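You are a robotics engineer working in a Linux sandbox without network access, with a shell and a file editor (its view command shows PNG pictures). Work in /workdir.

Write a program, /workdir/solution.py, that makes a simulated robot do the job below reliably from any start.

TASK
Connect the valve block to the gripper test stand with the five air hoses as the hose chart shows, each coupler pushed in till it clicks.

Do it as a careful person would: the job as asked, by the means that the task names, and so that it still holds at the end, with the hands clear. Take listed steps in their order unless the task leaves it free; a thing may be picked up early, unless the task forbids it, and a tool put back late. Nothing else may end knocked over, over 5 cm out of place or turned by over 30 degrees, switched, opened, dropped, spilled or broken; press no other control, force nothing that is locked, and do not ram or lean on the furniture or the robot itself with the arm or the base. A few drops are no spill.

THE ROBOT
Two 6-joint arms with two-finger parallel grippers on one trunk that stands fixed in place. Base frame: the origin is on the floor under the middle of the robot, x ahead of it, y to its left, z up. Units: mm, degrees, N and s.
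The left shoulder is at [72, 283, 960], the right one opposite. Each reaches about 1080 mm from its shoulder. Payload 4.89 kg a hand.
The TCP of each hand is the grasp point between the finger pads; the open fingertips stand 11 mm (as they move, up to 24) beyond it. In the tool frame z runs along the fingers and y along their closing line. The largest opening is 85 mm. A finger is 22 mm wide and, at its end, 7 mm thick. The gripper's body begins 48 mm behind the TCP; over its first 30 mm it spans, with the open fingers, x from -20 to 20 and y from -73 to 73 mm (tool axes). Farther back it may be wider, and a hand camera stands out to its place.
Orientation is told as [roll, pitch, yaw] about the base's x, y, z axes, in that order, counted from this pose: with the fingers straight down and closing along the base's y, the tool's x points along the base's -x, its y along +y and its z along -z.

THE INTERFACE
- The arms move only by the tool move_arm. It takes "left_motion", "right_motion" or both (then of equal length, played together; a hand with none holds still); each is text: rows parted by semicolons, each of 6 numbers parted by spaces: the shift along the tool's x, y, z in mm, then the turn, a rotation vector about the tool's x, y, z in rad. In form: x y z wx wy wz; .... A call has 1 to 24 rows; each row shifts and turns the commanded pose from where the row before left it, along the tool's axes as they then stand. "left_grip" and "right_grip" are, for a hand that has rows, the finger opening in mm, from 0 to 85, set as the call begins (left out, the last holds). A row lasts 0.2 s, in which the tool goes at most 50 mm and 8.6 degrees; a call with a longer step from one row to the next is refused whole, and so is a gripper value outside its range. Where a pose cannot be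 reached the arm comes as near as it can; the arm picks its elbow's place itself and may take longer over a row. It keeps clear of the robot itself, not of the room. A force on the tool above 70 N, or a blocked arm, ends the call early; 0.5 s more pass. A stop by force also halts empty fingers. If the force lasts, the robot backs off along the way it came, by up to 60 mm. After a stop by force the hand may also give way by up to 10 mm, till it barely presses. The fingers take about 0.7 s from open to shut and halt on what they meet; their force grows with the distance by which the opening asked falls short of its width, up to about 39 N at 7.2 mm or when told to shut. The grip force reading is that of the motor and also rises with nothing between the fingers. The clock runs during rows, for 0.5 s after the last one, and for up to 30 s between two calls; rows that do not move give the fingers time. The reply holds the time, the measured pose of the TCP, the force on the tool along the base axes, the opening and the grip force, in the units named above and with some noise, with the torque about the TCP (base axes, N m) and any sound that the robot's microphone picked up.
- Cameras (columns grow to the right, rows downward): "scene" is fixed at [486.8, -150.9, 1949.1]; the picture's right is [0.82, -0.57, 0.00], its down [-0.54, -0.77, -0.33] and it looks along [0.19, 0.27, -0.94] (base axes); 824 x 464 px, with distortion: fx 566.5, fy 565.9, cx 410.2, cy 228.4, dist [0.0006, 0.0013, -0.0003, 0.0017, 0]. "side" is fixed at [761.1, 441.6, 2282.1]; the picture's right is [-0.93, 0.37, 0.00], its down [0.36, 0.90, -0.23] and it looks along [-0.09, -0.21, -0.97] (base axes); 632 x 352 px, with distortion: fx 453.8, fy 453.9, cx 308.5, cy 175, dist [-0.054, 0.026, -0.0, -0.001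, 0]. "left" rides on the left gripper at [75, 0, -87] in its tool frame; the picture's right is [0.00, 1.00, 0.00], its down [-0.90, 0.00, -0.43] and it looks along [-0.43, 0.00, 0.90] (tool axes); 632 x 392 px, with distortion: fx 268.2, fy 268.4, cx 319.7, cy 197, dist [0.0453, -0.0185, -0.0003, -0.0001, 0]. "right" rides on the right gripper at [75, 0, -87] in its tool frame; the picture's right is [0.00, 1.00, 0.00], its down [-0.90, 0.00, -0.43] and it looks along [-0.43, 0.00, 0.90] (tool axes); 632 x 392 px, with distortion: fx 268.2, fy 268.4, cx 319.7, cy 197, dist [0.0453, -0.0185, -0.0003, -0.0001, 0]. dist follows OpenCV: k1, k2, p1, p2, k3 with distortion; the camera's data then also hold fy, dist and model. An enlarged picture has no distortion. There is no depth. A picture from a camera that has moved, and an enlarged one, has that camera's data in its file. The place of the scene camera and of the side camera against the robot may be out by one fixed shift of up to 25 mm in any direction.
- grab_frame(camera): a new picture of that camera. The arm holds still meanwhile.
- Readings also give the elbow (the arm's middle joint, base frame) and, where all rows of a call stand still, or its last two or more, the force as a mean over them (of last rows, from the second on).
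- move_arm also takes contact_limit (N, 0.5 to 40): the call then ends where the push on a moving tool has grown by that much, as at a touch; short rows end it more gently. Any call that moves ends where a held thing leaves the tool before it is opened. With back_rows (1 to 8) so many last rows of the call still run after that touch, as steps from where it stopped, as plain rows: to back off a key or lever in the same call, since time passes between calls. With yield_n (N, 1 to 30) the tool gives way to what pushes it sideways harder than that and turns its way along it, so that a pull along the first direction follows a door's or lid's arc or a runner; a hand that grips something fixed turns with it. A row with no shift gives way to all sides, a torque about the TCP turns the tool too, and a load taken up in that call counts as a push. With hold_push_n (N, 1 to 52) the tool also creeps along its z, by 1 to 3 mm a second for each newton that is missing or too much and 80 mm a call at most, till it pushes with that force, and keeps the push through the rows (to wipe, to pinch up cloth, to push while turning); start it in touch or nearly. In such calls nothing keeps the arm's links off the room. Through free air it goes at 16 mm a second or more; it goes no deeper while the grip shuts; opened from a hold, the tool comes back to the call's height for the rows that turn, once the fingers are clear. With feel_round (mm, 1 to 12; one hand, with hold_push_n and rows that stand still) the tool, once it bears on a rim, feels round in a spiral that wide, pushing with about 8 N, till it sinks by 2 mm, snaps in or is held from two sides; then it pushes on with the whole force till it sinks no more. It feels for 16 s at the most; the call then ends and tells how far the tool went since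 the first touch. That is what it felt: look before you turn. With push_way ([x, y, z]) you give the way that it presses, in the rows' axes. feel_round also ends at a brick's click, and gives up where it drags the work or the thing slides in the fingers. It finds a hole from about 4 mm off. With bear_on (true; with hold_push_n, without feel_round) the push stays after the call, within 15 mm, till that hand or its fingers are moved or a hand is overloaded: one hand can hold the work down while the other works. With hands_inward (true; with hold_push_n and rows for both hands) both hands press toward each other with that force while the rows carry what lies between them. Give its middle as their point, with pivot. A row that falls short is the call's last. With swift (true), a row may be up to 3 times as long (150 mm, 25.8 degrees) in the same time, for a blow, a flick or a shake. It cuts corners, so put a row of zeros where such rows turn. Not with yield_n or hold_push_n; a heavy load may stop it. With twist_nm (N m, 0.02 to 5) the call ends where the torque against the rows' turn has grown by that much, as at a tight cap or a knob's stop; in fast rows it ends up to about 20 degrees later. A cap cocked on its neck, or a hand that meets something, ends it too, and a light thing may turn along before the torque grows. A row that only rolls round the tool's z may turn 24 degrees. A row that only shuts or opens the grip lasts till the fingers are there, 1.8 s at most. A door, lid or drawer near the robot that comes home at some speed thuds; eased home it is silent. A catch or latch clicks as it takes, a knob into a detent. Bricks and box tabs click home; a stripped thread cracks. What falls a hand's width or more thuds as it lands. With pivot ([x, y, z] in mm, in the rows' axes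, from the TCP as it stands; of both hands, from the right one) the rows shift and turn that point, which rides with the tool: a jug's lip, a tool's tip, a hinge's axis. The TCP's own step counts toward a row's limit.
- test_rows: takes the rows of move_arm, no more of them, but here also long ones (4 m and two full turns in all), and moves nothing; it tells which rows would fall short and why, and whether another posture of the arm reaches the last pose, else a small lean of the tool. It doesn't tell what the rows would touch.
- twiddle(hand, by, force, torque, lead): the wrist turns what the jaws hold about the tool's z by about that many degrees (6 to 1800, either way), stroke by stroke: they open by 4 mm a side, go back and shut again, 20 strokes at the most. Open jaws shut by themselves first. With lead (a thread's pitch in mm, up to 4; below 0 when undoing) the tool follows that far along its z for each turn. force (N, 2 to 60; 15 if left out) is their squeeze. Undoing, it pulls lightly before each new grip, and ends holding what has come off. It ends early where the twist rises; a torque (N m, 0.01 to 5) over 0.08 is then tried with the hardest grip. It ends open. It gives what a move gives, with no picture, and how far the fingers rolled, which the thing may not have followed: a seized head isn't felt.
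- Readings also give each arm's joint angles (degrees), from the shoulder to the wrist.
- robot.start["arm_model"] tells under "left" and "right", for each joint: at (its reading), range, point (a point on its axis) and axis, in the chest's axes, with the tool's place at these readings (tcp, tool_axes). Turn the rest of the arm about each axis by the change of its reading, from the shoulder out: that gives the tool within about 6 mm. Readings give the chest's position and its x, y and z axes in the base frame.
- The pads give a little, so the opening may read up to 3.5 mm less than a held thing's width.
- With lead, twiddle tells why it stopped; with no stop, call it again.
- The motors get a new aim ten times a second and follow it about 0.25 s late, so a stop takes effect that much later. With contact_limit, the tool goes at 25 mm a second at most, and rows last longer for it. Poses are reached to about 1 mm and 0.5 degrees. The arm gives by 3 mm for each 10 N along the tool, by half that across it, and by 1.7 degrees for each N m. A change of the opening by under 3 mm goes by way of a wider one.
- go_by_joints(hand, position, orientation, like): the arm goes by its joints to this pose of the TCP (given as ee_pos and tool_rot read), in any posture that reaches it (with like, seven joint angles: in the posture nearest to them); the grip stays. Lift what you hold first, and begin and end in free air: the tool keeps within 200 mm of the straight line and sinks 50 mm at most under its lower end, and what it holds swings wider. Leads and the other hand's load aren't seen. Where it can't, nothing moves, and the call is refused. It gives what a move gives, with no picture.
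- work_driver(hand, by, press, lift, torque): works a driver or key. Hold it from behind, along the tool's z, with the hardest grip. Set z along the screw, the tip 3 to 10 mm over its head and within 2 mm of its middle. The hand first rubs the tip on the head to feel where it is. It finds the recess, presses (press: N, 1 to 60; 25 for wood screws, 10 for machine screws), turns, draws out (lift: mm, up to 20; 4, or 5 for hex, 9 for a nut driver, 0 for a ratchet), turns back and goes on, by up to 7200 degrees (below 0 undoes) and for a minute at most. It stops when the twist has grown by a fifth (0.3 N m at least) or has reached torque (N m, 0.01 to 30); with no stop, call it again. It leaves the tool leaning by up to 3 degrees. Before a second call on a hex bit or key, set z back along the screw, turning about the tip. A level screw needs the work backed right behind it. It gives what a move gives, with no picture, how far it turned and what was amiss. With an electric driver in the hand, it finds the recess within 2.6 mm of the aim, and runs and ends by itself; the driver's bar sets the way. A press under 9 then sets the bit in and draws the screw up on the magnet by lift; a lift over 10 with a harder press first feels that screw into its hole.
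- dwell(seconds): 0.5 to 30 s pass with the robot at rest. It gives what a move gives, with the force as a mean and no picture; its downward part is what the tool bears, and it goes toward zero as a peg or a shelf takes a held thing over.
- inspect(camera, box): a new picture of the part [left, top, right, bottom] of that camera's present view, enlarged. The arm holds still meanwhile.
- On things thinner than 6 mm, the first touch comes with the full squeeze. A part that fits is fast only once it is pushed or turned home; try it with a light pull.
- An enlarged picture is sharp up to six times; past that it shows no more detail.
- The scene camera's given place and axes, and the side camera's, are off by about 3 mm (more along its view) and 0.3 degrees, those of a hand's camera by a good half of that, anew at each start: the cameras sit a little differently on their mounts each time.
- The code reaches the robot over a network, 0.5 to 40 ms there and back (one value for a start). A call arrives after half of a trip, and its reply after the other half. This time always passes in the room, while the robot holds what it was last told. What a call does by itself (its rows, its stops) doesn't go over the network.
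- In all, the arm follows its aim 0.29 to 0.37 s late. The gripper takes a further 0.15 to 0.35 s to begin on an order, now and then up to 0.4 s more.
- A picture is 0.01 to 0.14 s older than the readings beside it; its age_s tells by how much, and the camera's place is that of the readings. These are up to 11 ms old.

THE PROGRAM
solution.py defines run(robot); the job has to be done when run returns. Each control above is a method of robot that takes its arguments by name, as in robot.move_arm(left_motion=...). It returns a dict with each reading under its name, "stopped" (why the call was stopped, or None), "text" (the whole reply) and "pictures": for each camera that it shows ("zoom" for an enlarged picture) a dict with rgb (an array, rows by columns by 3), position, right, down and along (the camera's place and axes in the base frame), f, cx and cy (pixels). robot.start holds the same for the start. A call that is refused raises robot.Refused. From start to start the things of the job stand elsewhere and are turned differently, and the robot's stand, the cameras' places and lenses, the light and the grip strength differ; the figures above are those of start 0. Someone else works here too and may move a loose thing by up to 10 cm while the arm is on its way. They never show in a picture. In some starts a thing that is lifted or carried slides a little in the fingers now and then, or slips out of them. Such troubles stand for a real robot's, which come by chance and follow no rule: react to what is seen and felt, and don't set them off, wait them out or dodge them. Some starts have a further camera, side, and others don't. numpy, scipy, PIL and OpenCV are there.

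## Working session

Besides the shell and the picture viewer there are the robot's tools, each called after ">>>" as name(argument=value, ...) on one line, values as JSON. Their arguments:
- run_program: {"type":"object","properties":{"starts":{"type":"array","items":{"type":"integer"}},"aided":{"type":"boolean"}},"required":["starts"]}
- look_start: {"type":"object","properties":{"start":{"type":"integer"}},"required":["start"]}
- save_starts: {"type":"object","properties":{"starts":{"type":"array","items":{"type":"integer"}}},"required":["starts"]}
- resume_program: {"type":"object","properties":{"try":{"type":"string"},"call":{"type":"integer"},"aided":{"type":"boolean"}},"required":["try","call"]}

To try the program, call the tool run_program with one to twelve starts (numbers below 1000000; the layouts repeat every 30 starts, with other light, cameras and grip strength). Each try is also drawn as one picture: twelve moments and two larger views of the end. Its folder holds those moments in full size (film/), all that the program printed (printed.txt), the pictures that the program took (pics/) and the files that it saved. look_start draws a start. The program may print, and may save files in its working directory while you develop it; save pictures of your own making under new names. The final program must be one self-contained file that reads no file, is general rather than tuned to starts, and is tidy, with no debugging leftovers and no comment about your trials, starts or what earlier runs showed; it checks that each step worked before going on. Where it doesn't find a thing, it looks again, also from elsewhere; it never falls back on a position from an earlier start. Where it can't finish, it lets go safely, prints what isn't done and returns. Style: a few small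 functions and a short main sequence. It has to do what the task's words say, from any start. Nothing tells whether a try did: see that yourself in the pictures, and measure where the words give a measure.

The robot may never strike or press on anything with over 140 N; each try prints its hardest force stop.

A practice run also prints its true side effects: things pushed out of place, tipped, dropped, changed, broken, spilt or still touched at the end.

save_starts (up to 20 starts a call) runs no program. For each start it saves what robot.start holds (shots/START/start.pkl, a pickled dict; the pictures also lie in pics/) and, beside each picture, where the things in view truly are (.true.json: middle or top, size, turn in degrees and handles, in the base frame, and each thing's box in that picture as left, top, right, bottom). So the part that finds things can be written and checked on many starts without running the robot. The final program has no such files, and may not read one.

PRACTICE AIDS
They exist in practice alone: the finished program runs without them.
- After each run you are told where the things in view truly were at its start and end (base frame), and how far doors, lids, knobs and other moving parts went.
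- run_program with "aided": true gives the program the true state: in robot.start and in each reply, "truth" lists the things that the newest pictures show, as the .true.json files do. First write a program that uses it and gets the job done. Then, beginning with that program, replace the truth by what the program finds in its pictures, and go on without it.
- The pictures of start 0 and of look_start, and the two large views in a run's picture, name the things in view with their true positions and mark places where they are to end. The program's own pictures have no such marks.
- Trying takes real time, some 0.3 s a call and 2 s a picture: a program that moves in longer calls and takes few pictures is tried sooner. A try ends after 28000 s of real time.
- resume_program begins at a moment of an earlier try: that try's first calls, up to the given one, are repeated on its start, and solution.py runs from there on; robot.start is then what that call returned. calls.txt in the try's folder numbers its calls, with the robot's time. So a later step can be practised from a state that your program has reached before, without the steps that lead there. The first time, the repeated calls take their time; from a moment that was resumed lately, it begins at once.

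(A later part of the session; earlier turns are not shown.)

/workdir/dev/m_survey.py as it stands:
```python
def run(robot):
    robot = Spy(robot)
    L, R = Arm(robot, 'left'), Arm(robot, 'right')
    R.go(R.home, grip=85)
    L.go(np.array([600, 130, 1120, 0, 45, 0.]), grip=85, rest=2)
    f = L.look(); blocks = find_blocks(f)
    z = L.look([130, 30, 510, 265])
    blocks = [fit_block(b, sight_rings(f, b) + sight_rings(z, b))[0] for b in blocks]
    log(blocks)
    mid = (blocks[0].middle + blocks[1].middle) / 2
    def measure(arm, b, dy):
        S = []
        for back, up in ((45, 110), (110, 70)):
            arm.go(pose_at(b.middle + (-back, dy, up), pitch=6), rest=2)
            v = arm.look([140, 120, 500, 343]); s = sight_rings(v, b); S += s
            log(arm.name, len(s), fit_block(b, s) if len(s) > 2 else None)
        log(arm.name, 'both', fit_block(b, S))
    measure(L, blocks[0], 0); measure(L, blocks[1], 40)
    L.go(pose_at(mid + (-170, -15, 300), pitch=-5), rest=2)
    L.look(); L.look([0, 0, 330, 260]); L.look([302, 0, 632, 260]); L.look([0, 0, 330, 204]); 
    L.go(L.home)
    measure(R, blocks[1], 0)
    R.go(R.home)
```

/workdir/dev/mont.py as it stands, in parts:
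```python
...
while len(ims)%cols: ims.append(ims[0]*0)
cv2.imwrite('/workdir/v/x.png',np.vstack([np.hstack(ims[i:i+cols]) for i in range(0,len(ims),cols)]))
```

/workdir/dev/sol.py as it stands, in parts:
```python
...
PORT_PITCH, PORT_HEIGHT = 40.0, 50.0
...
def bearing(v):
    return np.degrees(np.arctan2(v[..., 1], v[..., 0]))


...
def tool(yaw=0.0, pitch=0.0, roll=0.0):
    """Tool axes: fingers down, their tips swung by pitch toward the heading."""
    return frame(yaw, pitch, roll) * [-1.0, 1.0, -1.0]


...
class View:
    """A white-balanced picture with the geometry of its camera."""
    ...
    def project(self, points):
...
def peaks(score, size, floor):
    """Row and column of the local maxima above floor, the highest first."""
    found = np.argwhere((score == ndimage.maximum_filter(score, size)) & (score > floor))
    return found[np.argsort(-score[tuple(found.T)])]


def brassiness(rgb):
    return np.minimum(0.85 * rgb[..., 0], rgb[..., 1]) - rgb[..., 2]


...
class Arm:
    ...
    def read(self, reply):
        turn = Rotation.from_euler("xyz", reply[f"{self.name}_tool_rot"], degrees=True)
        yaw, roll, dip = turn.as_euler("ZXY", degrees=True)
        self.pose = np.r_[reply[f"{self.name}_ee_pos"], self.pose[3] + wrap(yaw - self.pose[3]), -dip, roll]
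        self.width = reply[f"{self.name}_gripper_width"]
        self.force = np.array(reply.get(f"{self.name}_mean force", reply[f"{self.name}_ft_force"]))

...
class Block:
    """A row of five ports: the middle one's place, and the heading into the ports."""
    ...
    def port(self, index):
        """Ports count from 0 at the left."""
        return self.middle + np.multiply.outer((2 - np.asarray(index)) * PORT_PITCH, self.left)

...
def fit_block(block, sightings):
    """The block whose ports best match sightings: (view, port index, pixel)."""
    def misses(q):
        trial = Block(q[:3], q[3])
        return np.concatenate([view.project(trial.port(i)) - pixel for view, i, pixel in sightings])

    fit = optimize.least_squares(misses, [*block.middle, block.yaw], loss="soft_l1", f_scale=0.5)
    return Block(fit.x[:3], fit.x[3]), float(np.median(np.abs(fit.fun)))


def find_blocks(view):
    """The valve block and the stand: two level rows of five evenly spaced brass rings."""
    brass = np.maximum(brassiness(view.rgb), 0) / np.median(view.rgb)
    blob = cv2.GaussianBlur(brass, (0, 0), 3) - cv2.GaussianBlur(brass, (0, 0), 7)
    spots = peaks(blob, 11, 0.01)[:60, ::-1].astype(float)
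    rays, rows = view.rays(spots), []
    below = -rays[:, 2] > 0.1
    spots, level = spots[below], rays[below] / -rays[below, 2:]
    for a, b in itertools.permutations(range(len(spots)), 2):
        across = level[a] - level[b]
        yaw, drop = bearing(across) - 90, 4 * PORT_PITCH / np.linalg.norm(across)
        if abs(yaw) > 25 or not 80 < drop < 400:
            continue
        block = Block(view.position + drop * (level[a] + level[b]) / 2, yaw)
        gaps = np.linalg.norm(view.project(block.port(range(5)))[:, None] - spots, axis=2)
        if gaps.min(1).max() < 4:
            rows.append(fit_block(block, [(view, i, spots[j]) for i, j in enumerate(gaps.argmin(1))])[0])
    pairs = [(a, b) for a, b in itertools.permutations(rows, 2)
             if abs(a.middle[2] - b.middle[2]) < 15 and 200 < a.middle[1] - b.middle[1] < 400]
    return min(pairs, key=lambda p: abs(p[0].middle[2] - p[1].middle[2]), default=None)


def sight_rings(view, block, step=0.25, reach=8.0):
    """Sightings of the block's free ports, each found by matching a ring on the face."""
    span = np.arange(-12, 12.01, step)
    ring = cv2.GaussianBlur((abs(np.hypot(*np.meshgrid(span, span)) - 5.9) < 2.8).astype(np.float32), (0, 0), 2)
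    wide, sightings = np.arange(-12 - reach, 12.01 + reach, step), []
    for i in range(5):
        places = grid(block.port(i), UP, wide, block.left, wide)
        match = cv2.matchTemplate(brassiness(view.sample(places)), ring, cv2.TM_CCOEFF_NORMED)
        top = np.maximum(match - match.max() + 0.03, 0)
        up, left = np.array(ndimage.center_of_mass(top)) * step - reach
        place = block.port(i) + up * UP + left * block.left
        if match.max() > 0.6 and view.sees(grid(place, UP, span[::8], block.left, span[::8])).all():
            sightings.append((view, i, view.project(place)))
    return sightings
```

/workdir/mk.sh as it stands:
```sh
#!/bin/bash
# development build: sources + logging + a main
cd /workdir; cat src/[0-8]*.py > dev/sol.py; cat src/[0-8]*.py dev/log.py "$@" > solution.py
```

>>> run_program(starts=[19])

```text
start 19: the program crashed; ended at 5 s after 4 calls; force stops 0; side effects: none; picture: runs/011_start19/film.png
truly, at the start (base frame, mm): green air hose middle [673.0, 595.0, 859.0]; green coupler middle [798.0, 550.0, 866.0], turned -126.0 degrees; green coupler middle [756.0, 491.0, 866.0], turned -126.0 degrees; red air hose middle [526.0, 246.0, 863.0]; red coupler middle [615.0, 344.0, 866.0], turned -58.0 degrees; red coupler middle [653.0, 283.0, 866.0], turned -58.0 degrees; black air hose middle [517.0, 106.0, 864.0]; black coupler middle [633.0, 176.0, 866.0], turned -72.0 degrees; black coupler middle [647.0, 109.0, 866.0], turned -74.0 degrees; blue air hose middle [486.0, 30.0, 863.0]; blue coupler middle [612.0, 54.0, 866.0], turned -95.0 degrees; blue coupler middle [615.0, -10.0, 866.0], turned -93.0 degrees; yellow air hose middle [668.0, -129.0, 863.0]; yellow coupler middle [798.0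, -159.0, 866.0], turned -119.0 degrees; yellow coupler middle [763.0, -222.0, 866.0], turned -119.0 degrees
truly, at the end (base frame, mm): green air hose middle [673.0, 595.0, 859.0]; green coupler middle [798.0, 550.0, 866.0], turned -126.0 degrees; green coupler middle [756.0, 491.0, 866.0], turned -126.0 degrees; red air hose middle [526.0, 246.0, 863.0]; red coupler middle [615.0, 344.0, 866.0], turned -58.0 degrees; red coupler middle [653.0, 283.0, 866.0], turned -58.0 degrees; black air hose middle [517.0, 106.0, 864.0]; black coupler middle [633.0, 176.0, 866.0], turned -72.0 degrees; black coupler middle [647.0, 109.0, 866.0], turned -74.0 degrees; blue air hose middle [486.0, 30.0, 863.0]; blue coupler middle [612.0, 54.0, 866.0], turned -95.0 degrees; blue coupler middle [615.0, -10.0, 866.0], turned -93.0 degrees; yellow air hose middle [668.0, -129.0, 863.0]; yellow coupler middle [798.0, -159.0, 866.0], turned -119.0 degrees; yellow coupler middle [763.0, -222.0, 866.0], turned -119.0 degrees; hose chart middle [894.0, 175.0, 1019.0], turned -90.0 degrees
Traceback (most recent call last):
  File "solution.py", line 357, in run
    blocks = [fit_block(b, sight_rings(f, b) + sight_rings(z, b))[0] for b in blocks]
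                                                                              ^^^^^^
TypeError: 'NoneType' object is not iterable
```

```bash
cd /workdir && cat > dev/pk.py <<'E'
import pickle,cv2,numpy as np,sys,glob
def load(run,n=None):
    d=pickle.load(open(run if n is None else f'/workdir/runs/{run}/p{n:03d}.pk','rb')); d['rgb']=cv2.imdecode(np.frombuffer(d['png'],np.uint8),1)[...,::-1].copy(); return d
def sheet(ims,cols,w=None,names=None,out='/workdir/v/x.png'):
    o=[]
    w=w or ims[0].shape[1]; h=max(int(i.shape[0]*w/i.shape[1]) for i in ims)
    for k,im in enumerate(ims):
        im=np.clip(im,0,255).astype(np.uint8); im=cv2.resize(im,(w,int(im.shape[0]*w/im.shape[1])),interpolation=cv2.INTER_AREA)
        t=np.zeros((h,w,3),np.uint8); t[:im.shape[0]]=im[...,::-1]
        if names: cv2.putText(t,str(names[k]),(4,14),0,.5,(255,0,255))
        o.append(t)
    while len(o)%cols: o.append(o[0]*0)
    cv2.imwrite(out,np.vstack([np.hstack(o[i:i+cols]) for i in range(0,len(o),cols)]))
if __name__=='__main__':
    # pk.py cols width run:n,n,n ...
    ims,names=[],[]
    for a in sys.argv[3:]:
        run,ns=a.split(':')
        for n in ns.split(','): ims.append(load(run,int(n))['rgb']); names.append(run[-8:]+':'+n)
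    sheet(ims,int(sys.argv[1]),int(sys.argv[2]),names)
E
cat runs/011_start19/log.txt; python dev/pk.py 2 800 011_start19:1,2
```

```text
  [1] t=2 r rows=8 {'right_grip': 85} [440.7, -290.1, 1269.8] [0.1, 0.0, 0.0] f [-0.5, -0.2, 0.9] w 85.1 0.1 head pan, tilt: [13.0, 44.7]
  [2] t=5 l rows=11 {'left_grip': 85} [600.1, 132.0, 1119.0] [0.0, -44.9, -0.2] f [-0.05, -0.64, 0.55] w 85.3 0.0 head pan, tilt: [13.0, 44.7]
  [3] picture 1 left None
  [4] picture 2 left [130, 30, 510, 265]
```

View /workdir/v/x.png

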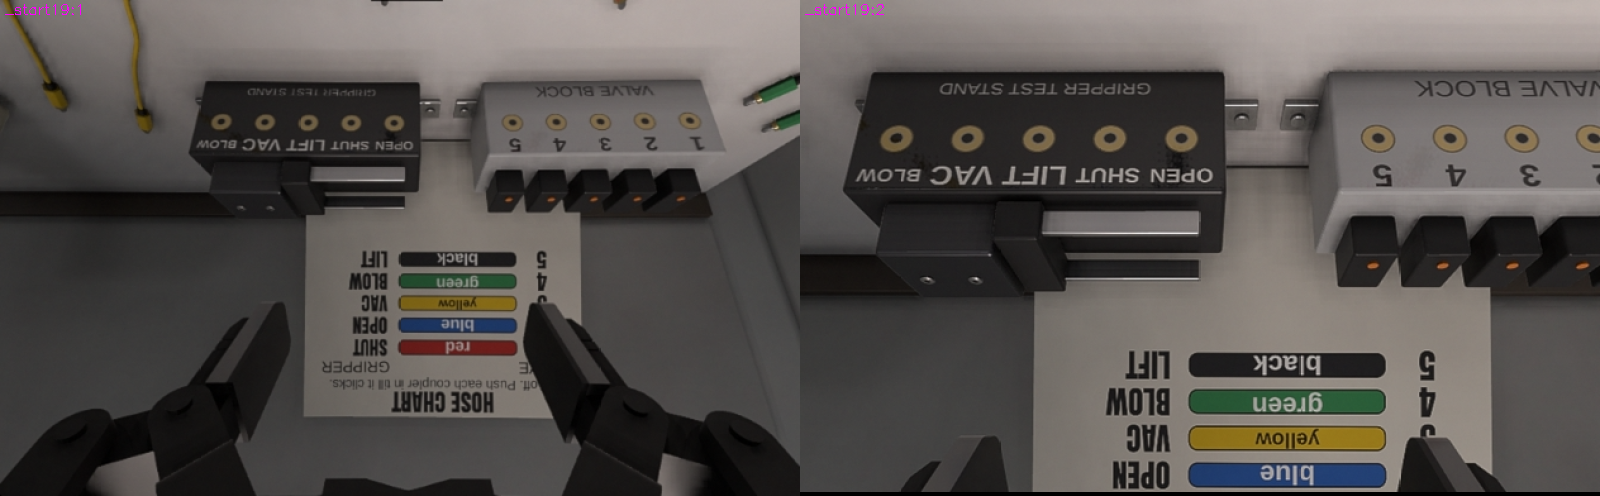

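```bash
cd /workdir && python - <<'E'
p='src/20_rig.py'; s=open(p).read()
a=s.index('def find_blocks'); b=s.index('def sight_rings')
s=s[:a]+'''def find_rows(view, size):
    """Level rows of five evenly spaced brass spots of about that size in pixels."""
    brass = np.maximum(brassiness(view.rgb), 0) / np.median(view.rgb)
    blob = cv2.GaussianBlur(brass, (0, 0), size / 2) - cv2.GaussianBlur(brass, (0, 0), size)
    spots = peaks(blob, 2 * size - 1, 0.008)[:60, ::-1].astype(float)
    rays = view.rays(spots)
    below = -rays[:, 2] > 0.1
    spots, level = spots[below], rays[below] / -rays[below, 2:]
    for a, b in itertools.permutations(level, 2):
        yaw, drop = bearing(a - b) - 90, 4 * PORT_PITCH / np.linalg.norm(a - b)
        if abs(yaw) < 25 and 80 < drop < 400:
            block = Block(view.position + drop * (a + b) / 2, yaw)
            gaps = np.linalg.norm(view.project(block.port(range(5)))[:, None] - spots, axis=2)
            if gaps.min(1).max() < size / 2:
                yield fit_block(block, [(view, i, spots[j]) for i, j in enumerate(gaps.argmin(1))])


def find_blocks(view):
    """The valve block and the stand: two rows of brass rings side by side, or None."""
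    rows = [row for size in (6, 9, 13) for row in find_rows(view, size) if len(sight_rings(view, row)) > 3]
    pairs = [(a, b) for a, b in itertools.permutations(rows, 2)
             if abs(a.middle[2] - b.middle[2]) < 15 and 200 < a.middle[1] - b.middle[1] < 400]
    return min(pairs, key=lambda pair: abs(pair[0].middle[2] - pair[1].middle[2]), default=None)


'''+s[b:]
s=s.replace("    return Block(fit.x[:3], fit.x[3]), float(np.median(np.abs(fit.fun)))","    return Block(fit.x[:3], fit.x[3])")
open(p,'w').write(s)
p='dev/m_survey.py'; s=open(p).read()
s=s.replace("sight_rings(z, b))[0]","sight_rings(z, b))"); open(p,'w').write(s)
E
./mk.sh dev/m_survey.py; cat > dev/t_rig.py <<'E'
import sys,pickle,glob,time; sys.path.insert(0,'dev')
from sol import *
import pk
np.set_printoptions(precision=1,suppress=True)
for f in [f'runs/009_start{s}/front.pkl' for s in range(12)]+sys.argv[1:]:
    v=View(pk.load(f) if f.endswith('.pk') else pickle.load(open(f,'rb'))); t=time.time(); bl=find_blocks(v)
    print(f,round(time.time()-t,1),bl and [(b.middle,len(sight_rings(v,b)),fit_block(b,sight_rings(v,b)).middle) for b in bl])
E
python dev/t_rig.py runs/011_start19/p001.pk
```

```text
runs/009_start0/front.pkl 0.7 [(array([841.9, 207.3, 910.5]), 5, array([843.8, 207.7, 908.7])), (array([843.1, -61.8, 908.9]), 5, array([843.8, -62.2, 908.7]))]
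runs/009_start1/front.pkl 0.7 [(array([850.3, 261.8, 908.6]), 5, array([849.5, 261.4, 908.7])), (array([851.9,  -8.8, 908.4]), 5, array([849. ,  -8.2, 909.4]))]
runs/009_start2/front.pkl 0.8 [(array([789.4, 260. , 912.7]), 5, array([791.3, 261.1, 910.7])), (array([790.8,  -8. , 911.4]), 5, array([792.5,  -8.7, 910. ]))]
runs/009_start3/front.pkl 0.6 [(array([845.7, 209.4, 910.5]), 5, array([847.4, 209.9, 909. ])), (array([843.2, -57.5, 911.6]), 5, array([847.1, -60. , 909. ]))]
runs/009_start4/front.pkl 0.7 [(array([840.2, 205.4, 911.3]), 5, array([843. , 206.6, 909.3])), (array([839.8, -61.8, 911.1]), 5, array([841.2, -62.4, 909.8]))]
runs/009_start5/front.pkl 0.6 [(array([845.4, 209.3, 909. ]), 5, array([845.7, 209.3, 908.8])), (array([842. , -58.1, 911.3]), 5, array([845.1, -60.3, 909.4]))]
runs/009_start6/front.pkl 0.7 [(array([794.3, 259.7, 909.8]), 5, array([795. , 259.9, 909.3])), (array([795.7, -10. , 909.7]), 5, array([794.1,  -9.8, 910.6]))]
runs/009_start7/front.pkl 0.8 [(array([845.7, 310.3, 910.9]), 5, array([846.9, 311.2, 909.8])), (array([844.9,  41.6, 911.3]), 5, array([847.3,  41.4, 909.9]))]
runs/009_start8/front.pkl 0.8 [(array([846.1, 207. , 911.5]), 5, array([849. , 207.6, 910.2])), (array([846.3, -60.7, 912.1]), 5, array([848.6, -62.3, 909.9]))]
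runs/009_start9/front.pkl 0.7 [(array([843.2, 210.1, 912.4]), 5, array([845.4, 210.9, 911. ])), (array([842.1, -57.3, 912.1]), 5, array([845.7, -58.9, 910.1]))]
runs/009_start10/front.pkl 0.7 [(array([793.7, 211.3, 912.2]), 5, array([794.8, 211.4, 911. ])), (array([794.4, -57.6, 910.6]), 5, array([796.1, -58.8, 908.9]))]
runs/009_start11/front.pkl 0.8 [(array([844.5, 308.4, 909.6]), 5, array([843.9, 308.7, 909.5])), (array([842.9,  39.6, 909.7]), 5, array([845. ,  39.1, 908.3]))]
runs/011_start19/p001.pk 0.8 [(array([744.6, 309.8, 910.6]), 5, array([744.5, 309.9, 910.3])), (array([744.3,  36.3, 911.4]), 5, array([744.4,  40.3, 909.7]))]
```

>>> run_program(starts=[13,15,16,17,19,20])

```text
start 13: the program ran to its end; ended at 27 s after 23 calls; force stops 0; side effects: none; picture: runs/012_start13/film.png
truly, at the start (base frame, mm): green air hose middle [755.0, 511.0, 863.0]; green coupler middle [888.0, 502.0, 866.0], turned -109.0 degrees; green coupler middle [864.0, 434.0, 866.0], turned -109.0 degrees; red air hose middle [621.0, 290.0, 863.0]; red coupler middle [754.0, 283.0, 866.0], turned -109.0 degrees; red coupler middle [731.0, 214.0, 866.0], turned -109.0 degrees; black air hose middle [651.0, 183.0, 863.0]; black coupler middle [792.0, 153.0, 866.0], turned -109.0 degrees; black coupler middle [739.0, 98.0, 866.0], turned -119.0 degrees; blue air hose middle [647.0, 60.0, 863.0]; blue coupler middle [777.0, 28.0, 866.0], turned -110.0 degrees; blue coupler middle [740.0, -32.0, 866.0], turned -122.0 degrees; yellow air hose middle [679.0, -105.0, 863.0]; yellow coupler middle [812.0, -115.0, 866.0], turned -110.0 degrees; yellow coupler middle [788.0, -183.0, 866.0], turned -110.0 degrees
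truly, at the end (base frame, mm): green air hose middle [755.0, 511.0, 863.0]; green coupler middle [888.0, 502.0, 866.0], turned -109.0 degrees; green coupler middle [864.0, 434.0, 866.0], turned -109.0 degrees; red air hose middle [621.0, 290.0, 863.0]; red coupler middle [754.0, 283.0, 866.0], turned -109.0 degrees; red coupler middle [731.0, 214.0, 866.0], turned -109.0 degrees; black air hose middle [651.0, 183.0, 863.0]; black coupler middle [792.0, 153.0, 866.0], turned -109.0 degrees; black coupler middle [739.0, 98.0, 866.0], turned -119.0 degrees; blue air hose middle [647.0, 60.0, 863.0]; blue coupler middle [777.0, 28.0, 866.0], turned -110.0 degrees; blue coupler middle [740.0, -32.0, 866.0], turned -122.0 degrees; yellow air hose middle [679.0, -105.0, 863.0]; yellow coupler middle [812.0, -115.0, 866.0], turned -110.0 degrees; yellow coupler middle [788.0, -183.0, 866.0], turned -110.0 degrees; beige lamp supply middle [740.0, -430.0, 1015.0], turned -90.0 degrees

start 15: the program ran to its end; ended at 27 s after 23 calls; force stops 0; side effects: none; picture: runs/012_start15/film.png
truly, at the start (base frame, mm): green air hose middle [757.0, 370.0, 863.0]; green coupler middle [852.0, 461.0, 866.0], turned -63.0 degrees; green coupler middle [885.0, 397.0, 866.0], turned -63.0 degrees; red air hose middle [662.0, 343.0, 863.0]; red coupler middle [794.0, 359.0, 866.0], turned -99.0 degrees; red coupler middle [783.0, 288.0, 866.0], turned -99.0 degrees; black air hose middle [600.0, 48.0, 863.0]; black coupler middle [704.0, 131.0, 866.0], turned -67.0 degrees; black coupler middle [732.0, 65.0, 866.0], turned -67.0 degrees; blue air hose middle [601.0, -172.0, 863.0]; blue coupler middle [682.0, -67.0, 866.0], turned -53.0 degrees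; blue coupler middle [725.0, -124.0, 866.0], turned -53.0 degrees; yellow air hose middle [756.0, -257.0, 863.0]; yellow coupler middle [889.0, -245.0, 866.0], turned -100.0 degrees; yellow coupler middle [876.0, -315.0, 866.0], turned -100.0 degrees
truly, at the end (base frame, mm): green air hose middle [757.0, 370.0, 863.0]; green coupler middle [852.0, 461.0, 866.0], turned -63.0 degrees; green coupler middle [885.0, 397.0, 866.0], turned -63.0 degrees; red air hose middle [662.0, 343.0, 863.0]; red coupler middle [794.0, 359.0, 866.0], turned -99.0 degrees; red coupler middle [783.0, 288.0, 866.0], turned -99.0 degrees; black air hose middle [600.0, 48.0, 863.0]; black coupler middle [704.0, 131.0, 866.0], turned -67.0 degrees; black coupler middle [732.0, 65.0, 866.0], turned -67.0 degrees; blue air hose middle [601.0, -172.0, 863.0]; blue coupler middle [682.0, -67.0, 866.0], turned -53.0 degrees; blue coupler middle [725.0, -124.0, 866.0], turned -53.0 degrees; yellow air hose middle [756.0, -257.0, 863.0]; yellow coupler middle [889.0, -245.0, 866.0], turned -100.0 degrees; yellow coupler middle [876.0, -315.0, 866.0], turned -100.0 degrees; beige lamp supply middle [740.0, -480.0, 1015.0], turned -90.0 degrees

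start 16: the program ran to its end; ended at 26 s after 23 calls; force stops 0; side effects: none; picture: runs/012_start16/film.png
truly, at the start (base frame, mm): green air hose middle [463.0, 230.0, 860.0]; green coupler middle [573.0, 304.0, 866.0], turned -71.0 degrees; green coupler middle [596.0, 236.0, 866.0], turned -74.0 degrees; red air hose middle [590.0, 173.0, 863.0]; red coupler middle [712.0, 225.0, 866.0], turned -82.0 degrees; red coupler middle [722.0, 154.0, 866.0], turned -82.0 degrees; black air hose middle [557.0, 45.0, 863.0]; black coupler middle [671.0, 113.0, 866.0], turned -74.0 degrees; black coupler middle [690.0, 44.0, 866.0], turned -74.0 degrees; blue air hose middle [521.0, -73.0, 863.0]; blue coupler middle [636.0, -32.0, 866.0], turned -90.0 degrees; blue coupler middle [661.0, -100.0, 866.0], turned -92.0 degrees; yellow air hose middle [623.0, -295.0, 863.0]; yellow coupler middle [747.0, -247.0, 866.0], turned -85.0 degrees; yellow coupler middle [754.0, -319.0, 866.0], turned -85.0 degrees
truly, at the end (base frame, mm): green air hose middle [463.0, 230.0, 860.0]; green coupler middle [573.0, 304.0, 866.0], turned -71.0 degrees; green coupler middle [596.0, 236.0, 866.0], turned -74.0 degrees; red air hose middle [590.0, 173.0, 863.0]; red coupler middle [712.0, 225.0, 866.0], turned -82.0 degrees; red coupler middle [722.0, 154.0, 866.0], turned -82.0 degrees; black air hose middle [557.0, 45.0, 863.0]; black coupler middle [671.0, 113.0, 866.0], turned -74.0 degrees; black coupler middle [690.0, 44.0, 866.0], turned -74.0 degrees; blue air hose middle [521.0, -73.0, 863.0]; blue coupler middle [636.0, -32.0, 866.0], turned -90.0 degrees; blue coupler middle [661.0, -100.0, 866.0], turned -92.0 degrees; yellow air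 hose middle [623.0, -295.0, 863.0]; yellow coupler middle [747.0, -247.0, 866.0], turned -85.0 degrees; yellow coupler middle [754.0, -319.0, 866.0], turned -85.0 degrees; beige lamp supply middle [690.0, -480.0, 1015.0], turned -90.0 degrees

start 17: the program ran to its end; ended at 27 s after 23 calls; force stops 0; side effects: none; picture: runs/012_start17/film.png
truly, at the start (base frame, mm): green air hose middle [576.0, 294.0, 863.0]; green coupler middle [655.0, 401.0, 866.0], turned -52.0 degrees; green coupler middle [699.0, 343.0, 866.0], turned -52.0 degrees; red air hose middle [515.0, 147.0, 863.0]; red coupler middle [610.0, 240.0, 866.0], turned -61.0 degrees; red coupler middle [644.0, 177.0, 866.0], turned -61.0 degrees; black air hose middle [599.0, 2.0, 863.0]; black coupler middle [686.0, 102.0, 866.0], turned -58.0 degrees; black coupler middle [725.0, 42.0, 866.0], turned -58.0 degrees; blue air hose middle [539.0, -57.0, 864.0]; blue coupler middle [669.0, -30.0, 866.0], turned -91.0 degrees; blue coupler middle [665.0, -103.0, 866.0], turned -96.0 degrees; yellow air hose middle [520.0, -229.0, 863.0]; yellow coupler middle [624.0, -146.0, 866.0], turned -67.0 degrees; yellow coupler middle [653.0, -212.0, 866.0], turned -67.0 degrees
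truly, at the end (base frame, mm): green air hose middle [576.0, 294.0, 863.0]; green coupler middle [655.0, 401.0, 866.0], turned -52.0 degrees; green coupler middle [699.0, 343.0, 866.0], turned -52.0 degrees; red air hose middle [515.0, 147.0, 863.0]; red coupler middle [610.0, 240.0, 866.0], turned -61.0 degrees; red coupler middle [644.0, 177.0, 866.0], turned -61.0 degrees; black air hose middle [599.0, 2.0, 863.0]; black coupler middle [686.0, 102.0, 866.0], turned -58.0 degrees; black coupler middle [725.0, 42.0, 866.0], turned -58.0 degrees; blue air hose middle [539.0, -57.0, 864.0]; blue coupler middle [669.0, -30.0, 866.0], turned -91.0 degrees; blue coupler middle [665.0, -103.0, 866.0], turned -96.0 degrees; yellow air hose middle [520.0, -229.0, 863.0]; yellow coupler middle [624.0, -146.0, 866.0], turned -67.0 degrees; yellow coupler middle [653.0, -212.0, 866.0], turned -67.0 degrees; beige lamp supply middle [640.0, -480.0, 1015.0], turned -90.0 degrees

start 19: the program ran to its end; ended at 27 s after 23 calls; force stops 0; side effects: none; picture: runs/012_start19/film.png
truly, at the start (base frame, mm): green air hose middle [673.0, 595.0, 859.0]; green coupler middle [798.0, 550.0, 866.0], turned -126.0 degrees; green coupler middle [756.0, 491.0, 866.0], turned -126.0 degrees; red air hose middle [526.0, 246.0, 863.0]; red coupler middle [615.0, 344.0, 866.0], turned -58.0 degrees; red coupler middle [653.0, 283.0, 866.0], turned -58.0 degrees; black air hose middle [517.0, 106.0, 864.0]; black coupler middle [633.0, 176.0, 866.0], turned -72.0 degrees; black coupler middle [647.0, 109.0, 866.0], turned -74.0 degrees; blue air hose middle [486.0, 30.0, 863.0]; blue coupler middle [612.0, 54.0, 866.0], turned -95.0 degrees; blue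 coupler middle [615.0, -10.0, 866.0], turned -93.0 degrees; yellow air hose middle [668.0, -129.0, 863.0]; yellow coupler middle [798.0, -159.0, 866.0], turned -119.0 degrees; yellow coupler middle [763.0, -222.0, 866.0], turned -119.0 degrees
truly, at the end (base frame, mm): green air hose middle [673.0, 595.0, 859.0]; green coupler middle [798.0, 550.0, 866.0], turned -126.0 degrees; green coupler middle [756.0, 491.0, 866.0], turned -126.0 degrees; red air hose middle [526.0, 246.0, 863.0]; red coupler middle [615.0, 344.0, 866.0], turned -58.0 degrees; red coupler middle [653.0, 283.0, 866.0], turned -58.0 degrees; black air hose middle [517.0, 106.0, 864.0]; black coupler middle [633.0, 176.0, 866.0], turned -72.0 degrees; black coupler middle [647.0, 109.0, 866.0], turned -74.0 degrees; blue air hose middle [486.0, 30.0, 863.0]; blue coupler middle [612.0, 54.0, 866.0], turned -95.0 degrees; blue coupler middle [615.0, -10.0, 866.0], turned -93.0 degrees; yellow air hose middle [668.0, -129.0, 863.0]; yellow coupler middle [798.0, -159.0, 866.0], turned -119.0 degrees; yellow coupler middle [763.0, -222.0, 866.0], turned -119.0 degrees; beige lamp supply middle [640.0, -380.0, 1015.0], turned -90.0 degrees

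start 20: the program ran to its end; ended at 27 s after 23 calls; force stops 0; side effects: none; picture: runs/012_start20/film.png
truly, at the start (base frame, mm): green air hose middle [700.0, 313.0, 864.0]; green coupler middle [791.0, 409.0, 866.0], turned -58.0 degrees; green coupler middle [828.0, 348.0, 866.0], turned -63.0 degrees; red air hose middle [663.0, 226.0, 863.0]; red coupler middle [793.0, 261.0, 866.0], turned -91.0 degrees; red coupler middle [789.0, 192.0, 866.0], turned -87.0 degrees; black air hose middle [594.0, 148.0, 864.0]; black coupler middle [707.0, 220.0, 866.0], turned -75.0 degrees; black coupler middle [727.0, 149.0, 866.0], turned -74.0 degrees; blue air hose middle [640.0, -28.0, 863.0]; blue coupler middle [772.0, -12.0, 866.0], turned -99.0 degrees; blue coupler middle [761.0, -83.0, 866.0], turned -99.0 degrees; yellow air hose middle [606.0, -257.0, 863.0]; yellow coupler middle [724.0, -195.0, 866.0], turned -78.0 degrees; yellow coupler middle [739.0, -266.0, 866.0], turned -78.0 degrees
truly, at the end (base frame, mm): green air hose middle [700.0, 313.0, 864.0]; green coupler middle [791.0, 409.0, 866.0], turned -58.0 degrees; green coupler middle [828.0, 348.0, 866.0], turned -63.0 degrees; red air hose middle [663.0, 226.0, 863.0]; red coupler middle [793.0, 261.0, 866.0], turned -91.0 degrees; red coupler middle [789.0, 192.0, 866.0], turned -87.0 degrees; black air hose middle [594.0, 148.0, 864.0]; black coupler middle [707.0, 220.0, 866.0], turned -75.0 degrees; black coupler middle [727.0, 149.0, 866.0], turned -74.0 degrees; blue air hose middle [640.0, -28.0, 863.0]; blue coupler middle [772.0, -12.0, 866.0], turned -99.0 degrees; blue coupler middle [761.0, -83.0, 866.0], turned -99.0 degrees; yellow air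 hose middle [606.0, -257.0, 863.0]; yellow coupler middle [724.0, -195.0, 866.0], turned -78.0 degrees; yellow coupler middle [739.0, -266.0, 866.0], turned -78.0 degrees; beige lamp supply middle [740.0, -480.0, 1015.0], turned -90.0 degrees
```

```bash
cd /workdir && cat runs/012_start19/log.txt | cut -c1-200; grep -h "both\|^left\|^right" runs/012_start1[3567]/log.txt | sed 's/Block(middle=array//; s/np.float64//' | cut -c1-70 | paste - - - ; python dev/pk.py 3 630 012_start19:3,4,5,7,8,9 012_start13:7,8,9 012_start15:7,11,12
```

```text
  [1] t=2 r rows=8 {'right_grip': 85} [440.1, -290.0, 1269.7] [0.1, 0.0, 0.0] f [-0.5, -0.2, 0.9] w 85.1 0.1 head pan, tilt: [13.0, 44.7]
  [2] t=5 l rows=11 {'left_grip': 85} [600.3, 131.4, 1118.8] [0.0, -44.9, 0.1] f [-0.01, -0.62, 0.59] w 85.3 0.0 head pan, tilt: [13.0, 44.7]
  [3] picture 1 left None
  [4] picture 2 left [130, 30, 510, 265]
[Block(middle=array([744.7, 309.9, 910.1]), yaw=np.float64(-0.19211313209983463)), Block(middle=array([744.4,  40. , 909.5]), yaw=np.float64(-0.19902520828403145))]
  [5] t=9 l rows=8  [702.4, 310.1, 1019.0] [-0.2, -6.2, -0.1] f [0.29, 0.44, 0.08] w 85.3 0.0 head pan, tilt: [13.0, 44.7]
  [6] picture 3 left [140, 120, 500, 343]
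left 3 Block(middle=array([745.3, 310.1, 909. ]), yaw=np.float64(-0.26754112205718966))
  [7] t=10 l rows=4  [630.0, 309.8, 984.3] [0.3, -6.2, -0.1] f [-0.4, -0.06, -0.51] w 85.3 0.0 head pan, tilt: [13.0, 44.7]
  [8] picture 4 left [140, 120, 500, 343]
left 3 Block(middle=array([745.4, 309.8, 908.5]), yaw=np.float64(-0.3504254519768138))
left both Block(middle=array([745.7, 310. , 908.3]), yaw=np.float64(-0.296956765387258))
  [9] t=13 l rows=8  [702.6, 79.5, 1018.6] [-0.1, -5.7, 0.0] f [0.26, -0.35, 0.35] w 85.3 0.2 head pan, tilt: [13.0, 44.7]
  [10] picture 5 left [140, 120, 500, 343]
left 3 Block(middle=array([744.8,  39.9, 909.4]), yaw=np.float64(-0.27393769376684923))
  [11] t=14 l rows=4  [636.6, 80.2, 978.4] [0.0, -6.1, 0.0] f [-0.39, -0.45, -0.25] w 85.3 0.1 head pan, tilt: [13.0, 44.7]
  [12] picture 6 left [140, 120, 500, 343]
left 3 Block(middle=array([744.5,  39.9, 909.1]), yaw=np.float64(-0.3387124799844316))
left both Block(middle=array([745.1,  39.9, 908.8]), yaw=np.float64(-0.29831564353920137))
  [13] t=17 l rows=8  [572.1, 157.9, 1206.9] [-0.1, 5.0, 0.0] f [-1.22, 0.43, 0.84] w 85.3 0.1 head pan, tilt: [13.0, 44.7]
  [14] picture 7 left None
  [15] picture 8 left [0, 0, 330, 260]
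  [16] picture 9 left [302, 0, 632, 260]
  [17] picture 10 left [0, 0, 330, 204]
  [18] t=19 l rows=6  [441.8, 291.4, 1270.6] [0.0, 0.0, -0.1] f [-0.2, -0.3, 0.3] w 85.3 0.1 head pan, tilt: [13.0, 44.7]
  [19] t=22 r rows=13  [700.0, 39.2, 1020.4] [-0.1, -5.7, -0.2] f [0.82, 0.73, 0.18] w 85.1 0.1 head pan, tilt: [13.0, 44.7]
  [20] picture 11 right [140, 120, 500, 343]
right 3 Block(middle=array([744.7,  37.7, 907.8]), yaw=np.float64(-0.08982488061244846))
  [21] t=24 r rows=4  [633.9, 40.4, 977.1] [0.1, -6.3, 0.2] f [-0.4, -0.14, -0.72] w 85.1 0.1 head pan, tilt: [13.0, 44.7]
  [22] picture 12 right [140, 120, 500, 343]
right 3 Block(middle=array([744.8,  37.6, 907.6]), yaw=np.float64(0.005646417143246162))
right both Block(middle=array([744.8,  37.6, 907.6]), yaw=np.float64(-0.05368638946244905))
  [23] t=27 r rows=12  [438.1, -288.9, 1271.9] [0.1, -0.2, 0.1] f [1.1, 0.1, 0.3] w 85.1 0.1 head pan, tilt: [13.0, 44.7]
left 3 ([845.2, 259.6, 910.7]), yaw=(0.051106984734571446))	left 3 ([845.4, 259.9, 910.7]), yaw=(0.08490266678383451))	left both ([845.1, 259.8, 910.9]), yaw=(0.06571575900480042))
left 3 ([844.9, -10.2, 910.8]), yaw=(0.08095986077116546))	left 3 ([844.8, -10.2, 910.9]), yaw=(0.1342234913066893))	left both ([844.9, -10.2, 910.9]), yaw=(0.10226233538715583))
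right 3 ([843.3,  -9.3, 909.3]), yaw=(-0.2697187351876178))	right 3 ([843.1,  -9.8, 909.4]), yaw=(-0.2969073908901906))	right both ([843.4,  -9.5, 909.2]), yaw=(-0.2787722354687616))
left 3 ([843.1, 209.4, 912.6]), yaw=(0.08070718993926732))	left 3 ([843. , 209.3, 912.8]), yaw=(0.1428770675459171))	left both ([842.9, 209.4, 912.8]), yaw=(0.1046187927576942))
left 3 ([842.8, -60.7, 912.7]), yaw=(0.05810380062551051))	left 3 ([842.9, -60.7, 913.1]), yaw=(0.15809982530356304))	left both ([842.4, -60.7, 913.4]), yaw=(0.09851967456698295))
right 3 ([847. , -60.2, 910.2]), yaw=(-0.011984229454104435))	right 3 ([847.2, -60.4, 910.3]), yaw=(-0.07692105018014948))	right both ([846.7, -60.3, 910.6]), yaw=(-0.03607460013009157))
left 3 ([795.7, 210.5, 910.3]), yaw=(0.047689452858509826))	left 3 ([795.7, 210.4, 910.9]), yaw=(0.13845896430113788))	left both ([795.2, 210.4, 911.2]), yaw=(0.08185203651513497))
left 3 ([795.3, -59.7, 910.7]), yaw=(0.03097149718145575))	left 3 ([795.2, -59.6, 911.3]), yaw=(0.06483775706846015))	left both ([794.8, -59.7, 911.6]), yaw=(0.043687356900927954))
right 3 ([793.7, -59.4, 910. ]), yaw=(-0.04085018599749256))	right 3 ([793.9, -59.6, 909.8]), yaw=(-0.03678557051978643))	right both ([793.8, -59.5, 909.9]), yaw=(-0.039772480696005474))
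left 3 ([746.8, 210.6, 907.8]), yaw=(-0.44656377526670477))	left 3 ([746.9, 210.3, 907.8]), yaw=(-0.5454133806744217))	left both ([746.8, 210.5, 907.9]), yaw=(-0.48390911351488064))
left 3 ([745.9, -59.2, 908.9]), yaw=(-0.39922046643139747))	left 3 ([745.9, -59.8, 908.1]), yaw=(-0.4797392559422056))	left both ([746.7, -59.5, 907.6]), yaw=(-0.4365120505274815))
right 3 ([745.3, -60.1, 911.7]), yaw=(-0.058486697389730065))	right 3 ([745.4, -60.1, 912.1]), yaw=(-0.06717390833889103))	right both ([744.9, -60.1, 912.4]), yaw=(-0.06205826916823414))
```

View /workdir/v/x.png

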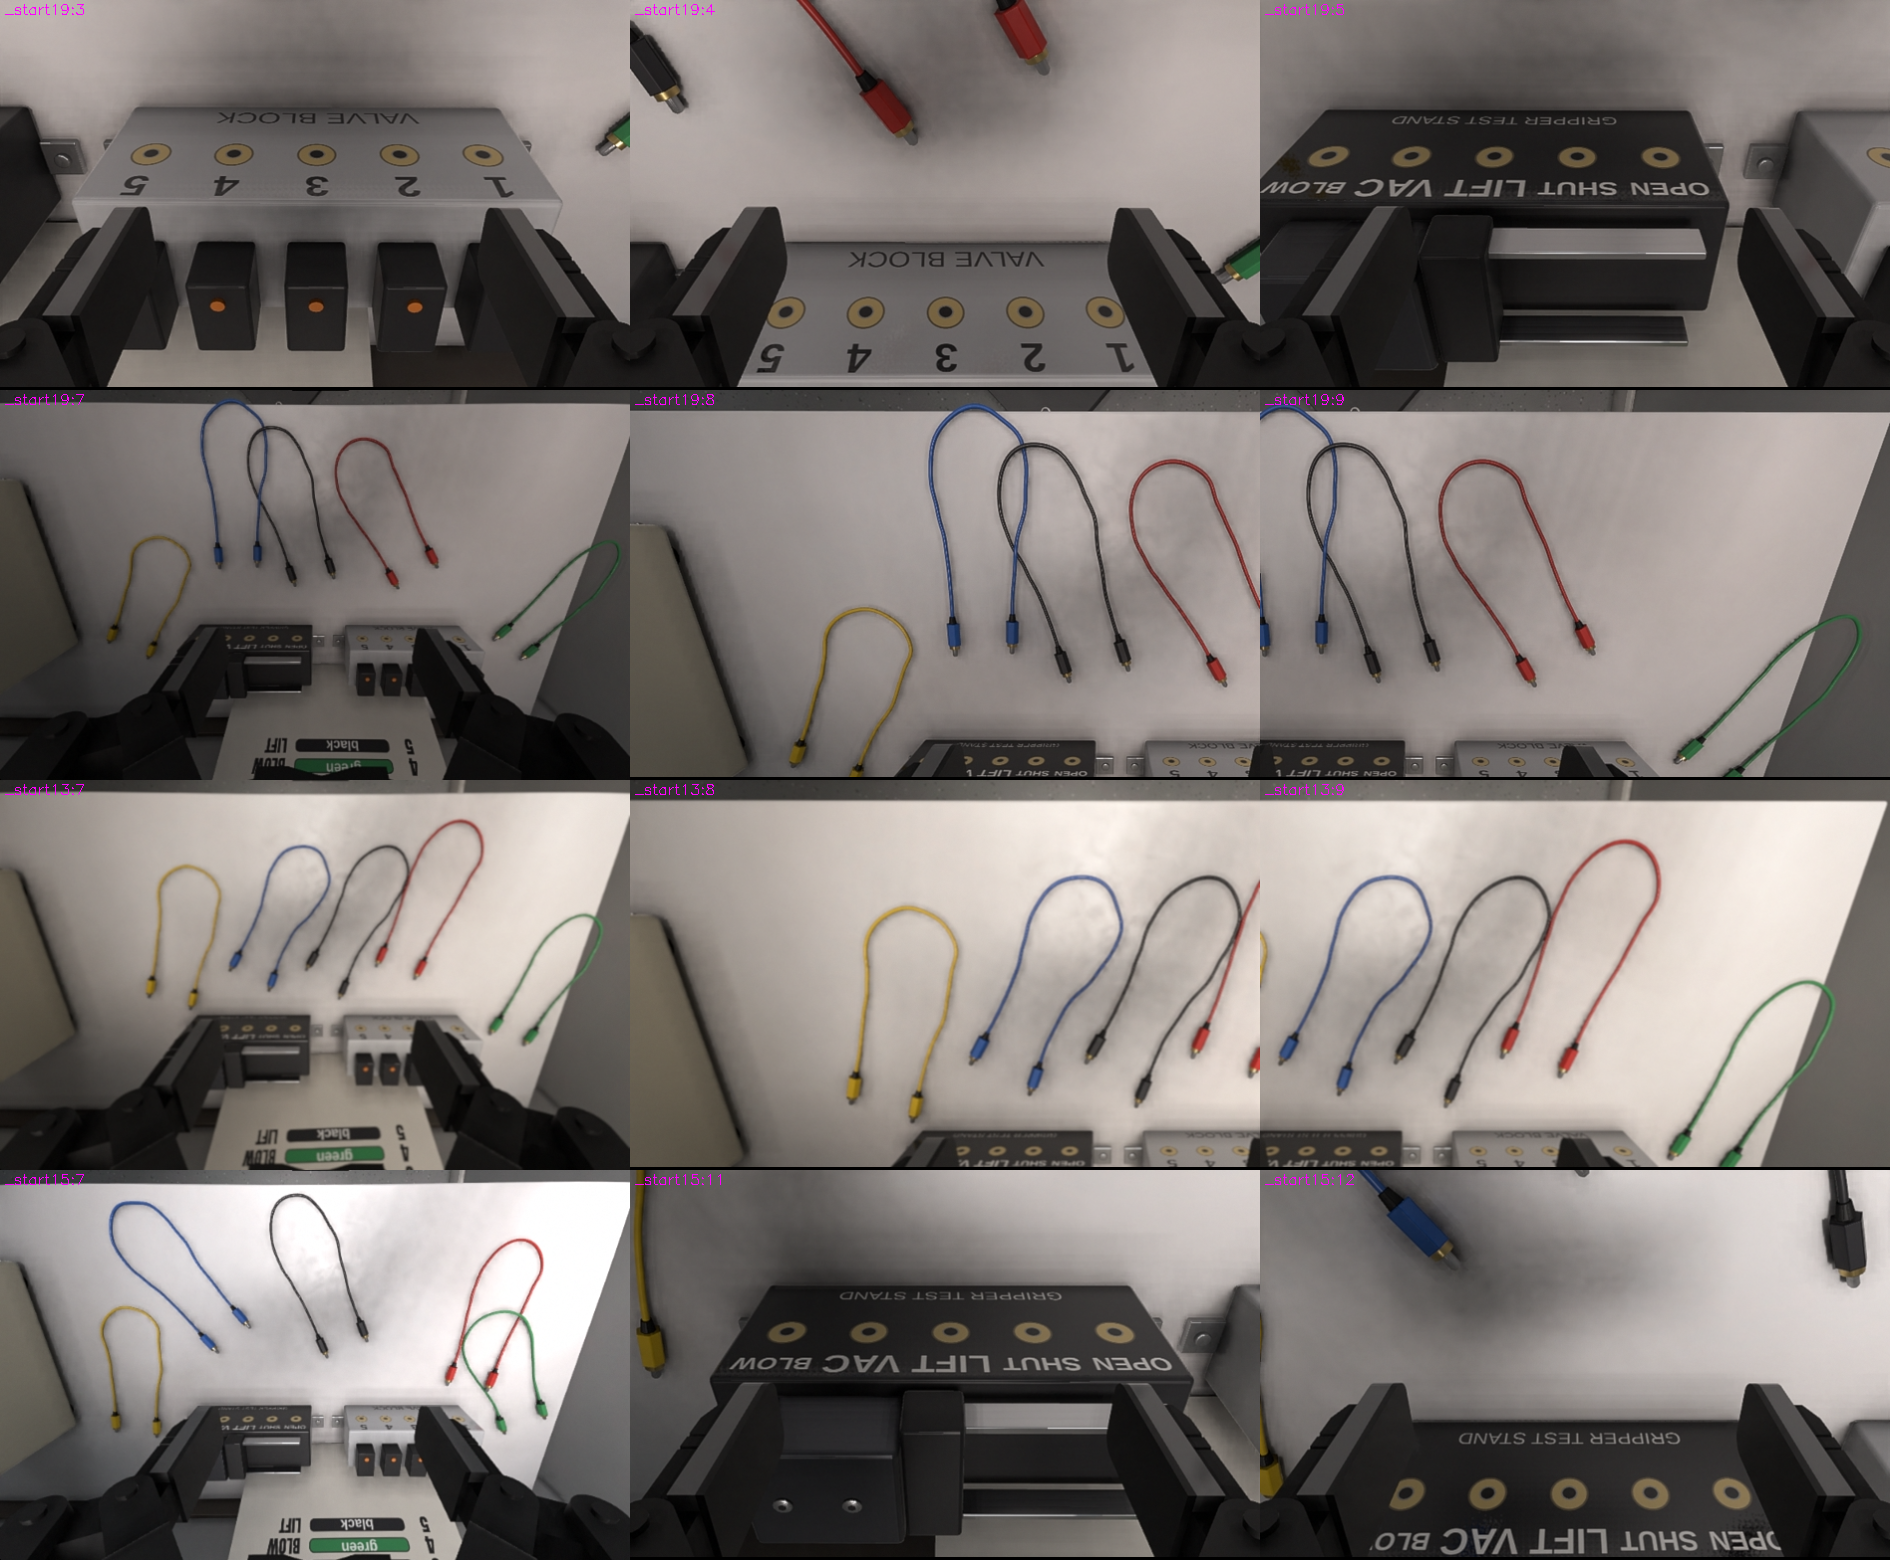

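```bash
cd /workdir && head -c 1500 runs/009_start0/calls.txt; echo; python - <<'E'
import pickle,numpy as np,sys,re,glob
sys.path.insert(0,'dev'); from sol import *
np.set_printoptions(precision=1,suppress=True,linewidth=200)
for n,p,pi in (('front',(600,130,1120),45),('t0',(660,330,1180),-5),('t1',(660,80,1180),-5),('t2',(660,-150,1180),-5),('box',(520,-300,1290),10)):
    E=np.array([pickle.load(open(f'runs/009_start{s}/{n}.pkl','rb'))['position']-(np.array(p)+tool(0,pi,0)@[75,0,-87]) for s in range(12)])
    print(n,'mean',E.mean(0),'sd',E.std(0),'max',abs(E).max(0))
E
grep -h "^go" runs/006_start1/printed.txt | cut -c1-130 | head -40
```

```text
1 1.5 s move_arm
2 3.7 s move_arm
3 3.7 s grab_frame
4 3.7 s inspect
5 3.8 s inspect
6 6.2 s move_arm
7 6.2 s grab_frame
8 8.4 s move_arm
9 8.4 s grab_frame
10 10.7 s move_arm
11 12.9 s move_arm
12 12.9 s grab_frame
13 15.1 s move_arm
14 15.2 s grab_frame

front mean [-0.5  0.3  1.1] sd [1.3 1.3 1.3] max [3.5 2.4 2.4]
t0 mean [-0.7  0.   0.4] sd [1.1 0.9 0.7] max [2.1 1.7 1.8]
t1 mean [-1.1 -0.   0.7] sd [1.3 1.5 1.1] max [3.5 4.1 2.7]
t2 mean [ 0.8  0.3 -0.4] sd [1.7 1.8 1. ] max [4.9 4.7 1.7]
box mean [0.2 0.1 0.3] sd [1.1 1.1 1.8] max [3.2 1.6 3.6]
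go right [ 300 -650 1300] -> [ 299.8 -649.2 1301.2] [0.1, -0.1, 0.0] f [ 0.5 -0.3 -0.2] w 85.2 stop None t 3.6 2.1s [] 0.1
go left [ 750  426 1050] -> [ 751.3  424.7 1050.5] [-0.1, 0.1, 0.0] f [-0.4 -0.1  0.8] w 85.1 stop None t 5.8 1.3s [] 0.0
go left [775.6 426.8 935.5] -> [774.8 427.3 933.7] [0.0, -10.0, -5.9] f [ 0.5 -0.7 -0.8] w 26.4 stop None t 8.0 2.0s [] 0.1
go left [775.6 426.8 885.5] -> [775.7 427.1 885.5] [0.0, -10.0, -5.9] f [ 0.3  0.1 -0.3] w 26.4 stop None t 9.9 1.1s [] 0.1
go left [775.6 426.8 885.5] -> [775.7 427.  885.8] [0.0, -10.0, -5.9] f [-0.8  0.3  0.2] w 14.2 stop None t 11.4 1.7s [] 41.8
go left [775.6 426.8 915.5] -> [775.3 426.2 915.4] [0.0, -10.0, -5.9] f [-0.8 -1.2 -0.4] w 14.2 stop None t 12.5 2.1s [] 41.8
go left [760 400 980] -> [758.8 400.5 979.3] [0.0, -10.2, 0.1] f [ 0.2 -0.4 -1.2] w 14.2 stop None t 14.2 2.4s [] 41.9
go left [ 720  380 1100] -> [ 717.8  379.6 1100.9] [0.0, -10.2, 0.1] f [ 0.7 -0.5 -0.3] w 14.2 stop None t 16.5 3.7s [] 41.8
go left [ 700  380 1230] -> [ 699.3  378.4 1228.5] [0.0, -10.2, 0.1] f [-0.2  0.1 -0.2] w 14.2 stop None t 18.9 3.8s [] 42.0
go left [ 700  380 1330] -> [ 698.9  378.6 1329.5] [0.0, -10.2, 0.1] f [1.3 0.5 0.1] w 14.2 stop None t 20.8 3.6s [] 41.6
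go left [ 680  330 1200] -> [ 680.6  330.1 1200.4] [0.0, -10.3, 0.1] f [ 0.3 -0.1 -0.4] w 14.2 stop None t 23.2 4.0s [] 41.4
go left [ 720  250 1050] -> [ 720.6  249.8 1049.2] [0.0, -10.2, 0.1] f [-0.3  0.3  0.2] w 14.2 stop None t 25.7 4.6s [] 42.1
go left [760 200 930] -> [759.6 200.4 930.5] [0.0, -10.2, 0.1] f [-0.6  0.3  0.3] w 14.2 stop None t 28.1 5.1s [] 42.2
go left [760  50 930] -> [759.9  48.2 931.4] [0.0, -10.2, 0.1] f [-1.1  0.4 -0.4] w 14.2 stop None t 30.4 4.8s [] 42.2
go left [760 -80 930] -> [760.  -79.9 929.3] [0.0, -10.2, 0.1] f [0.2 0.4 0.7] w 12.3 stop None t 32.8 4.7s [] 41.9
```

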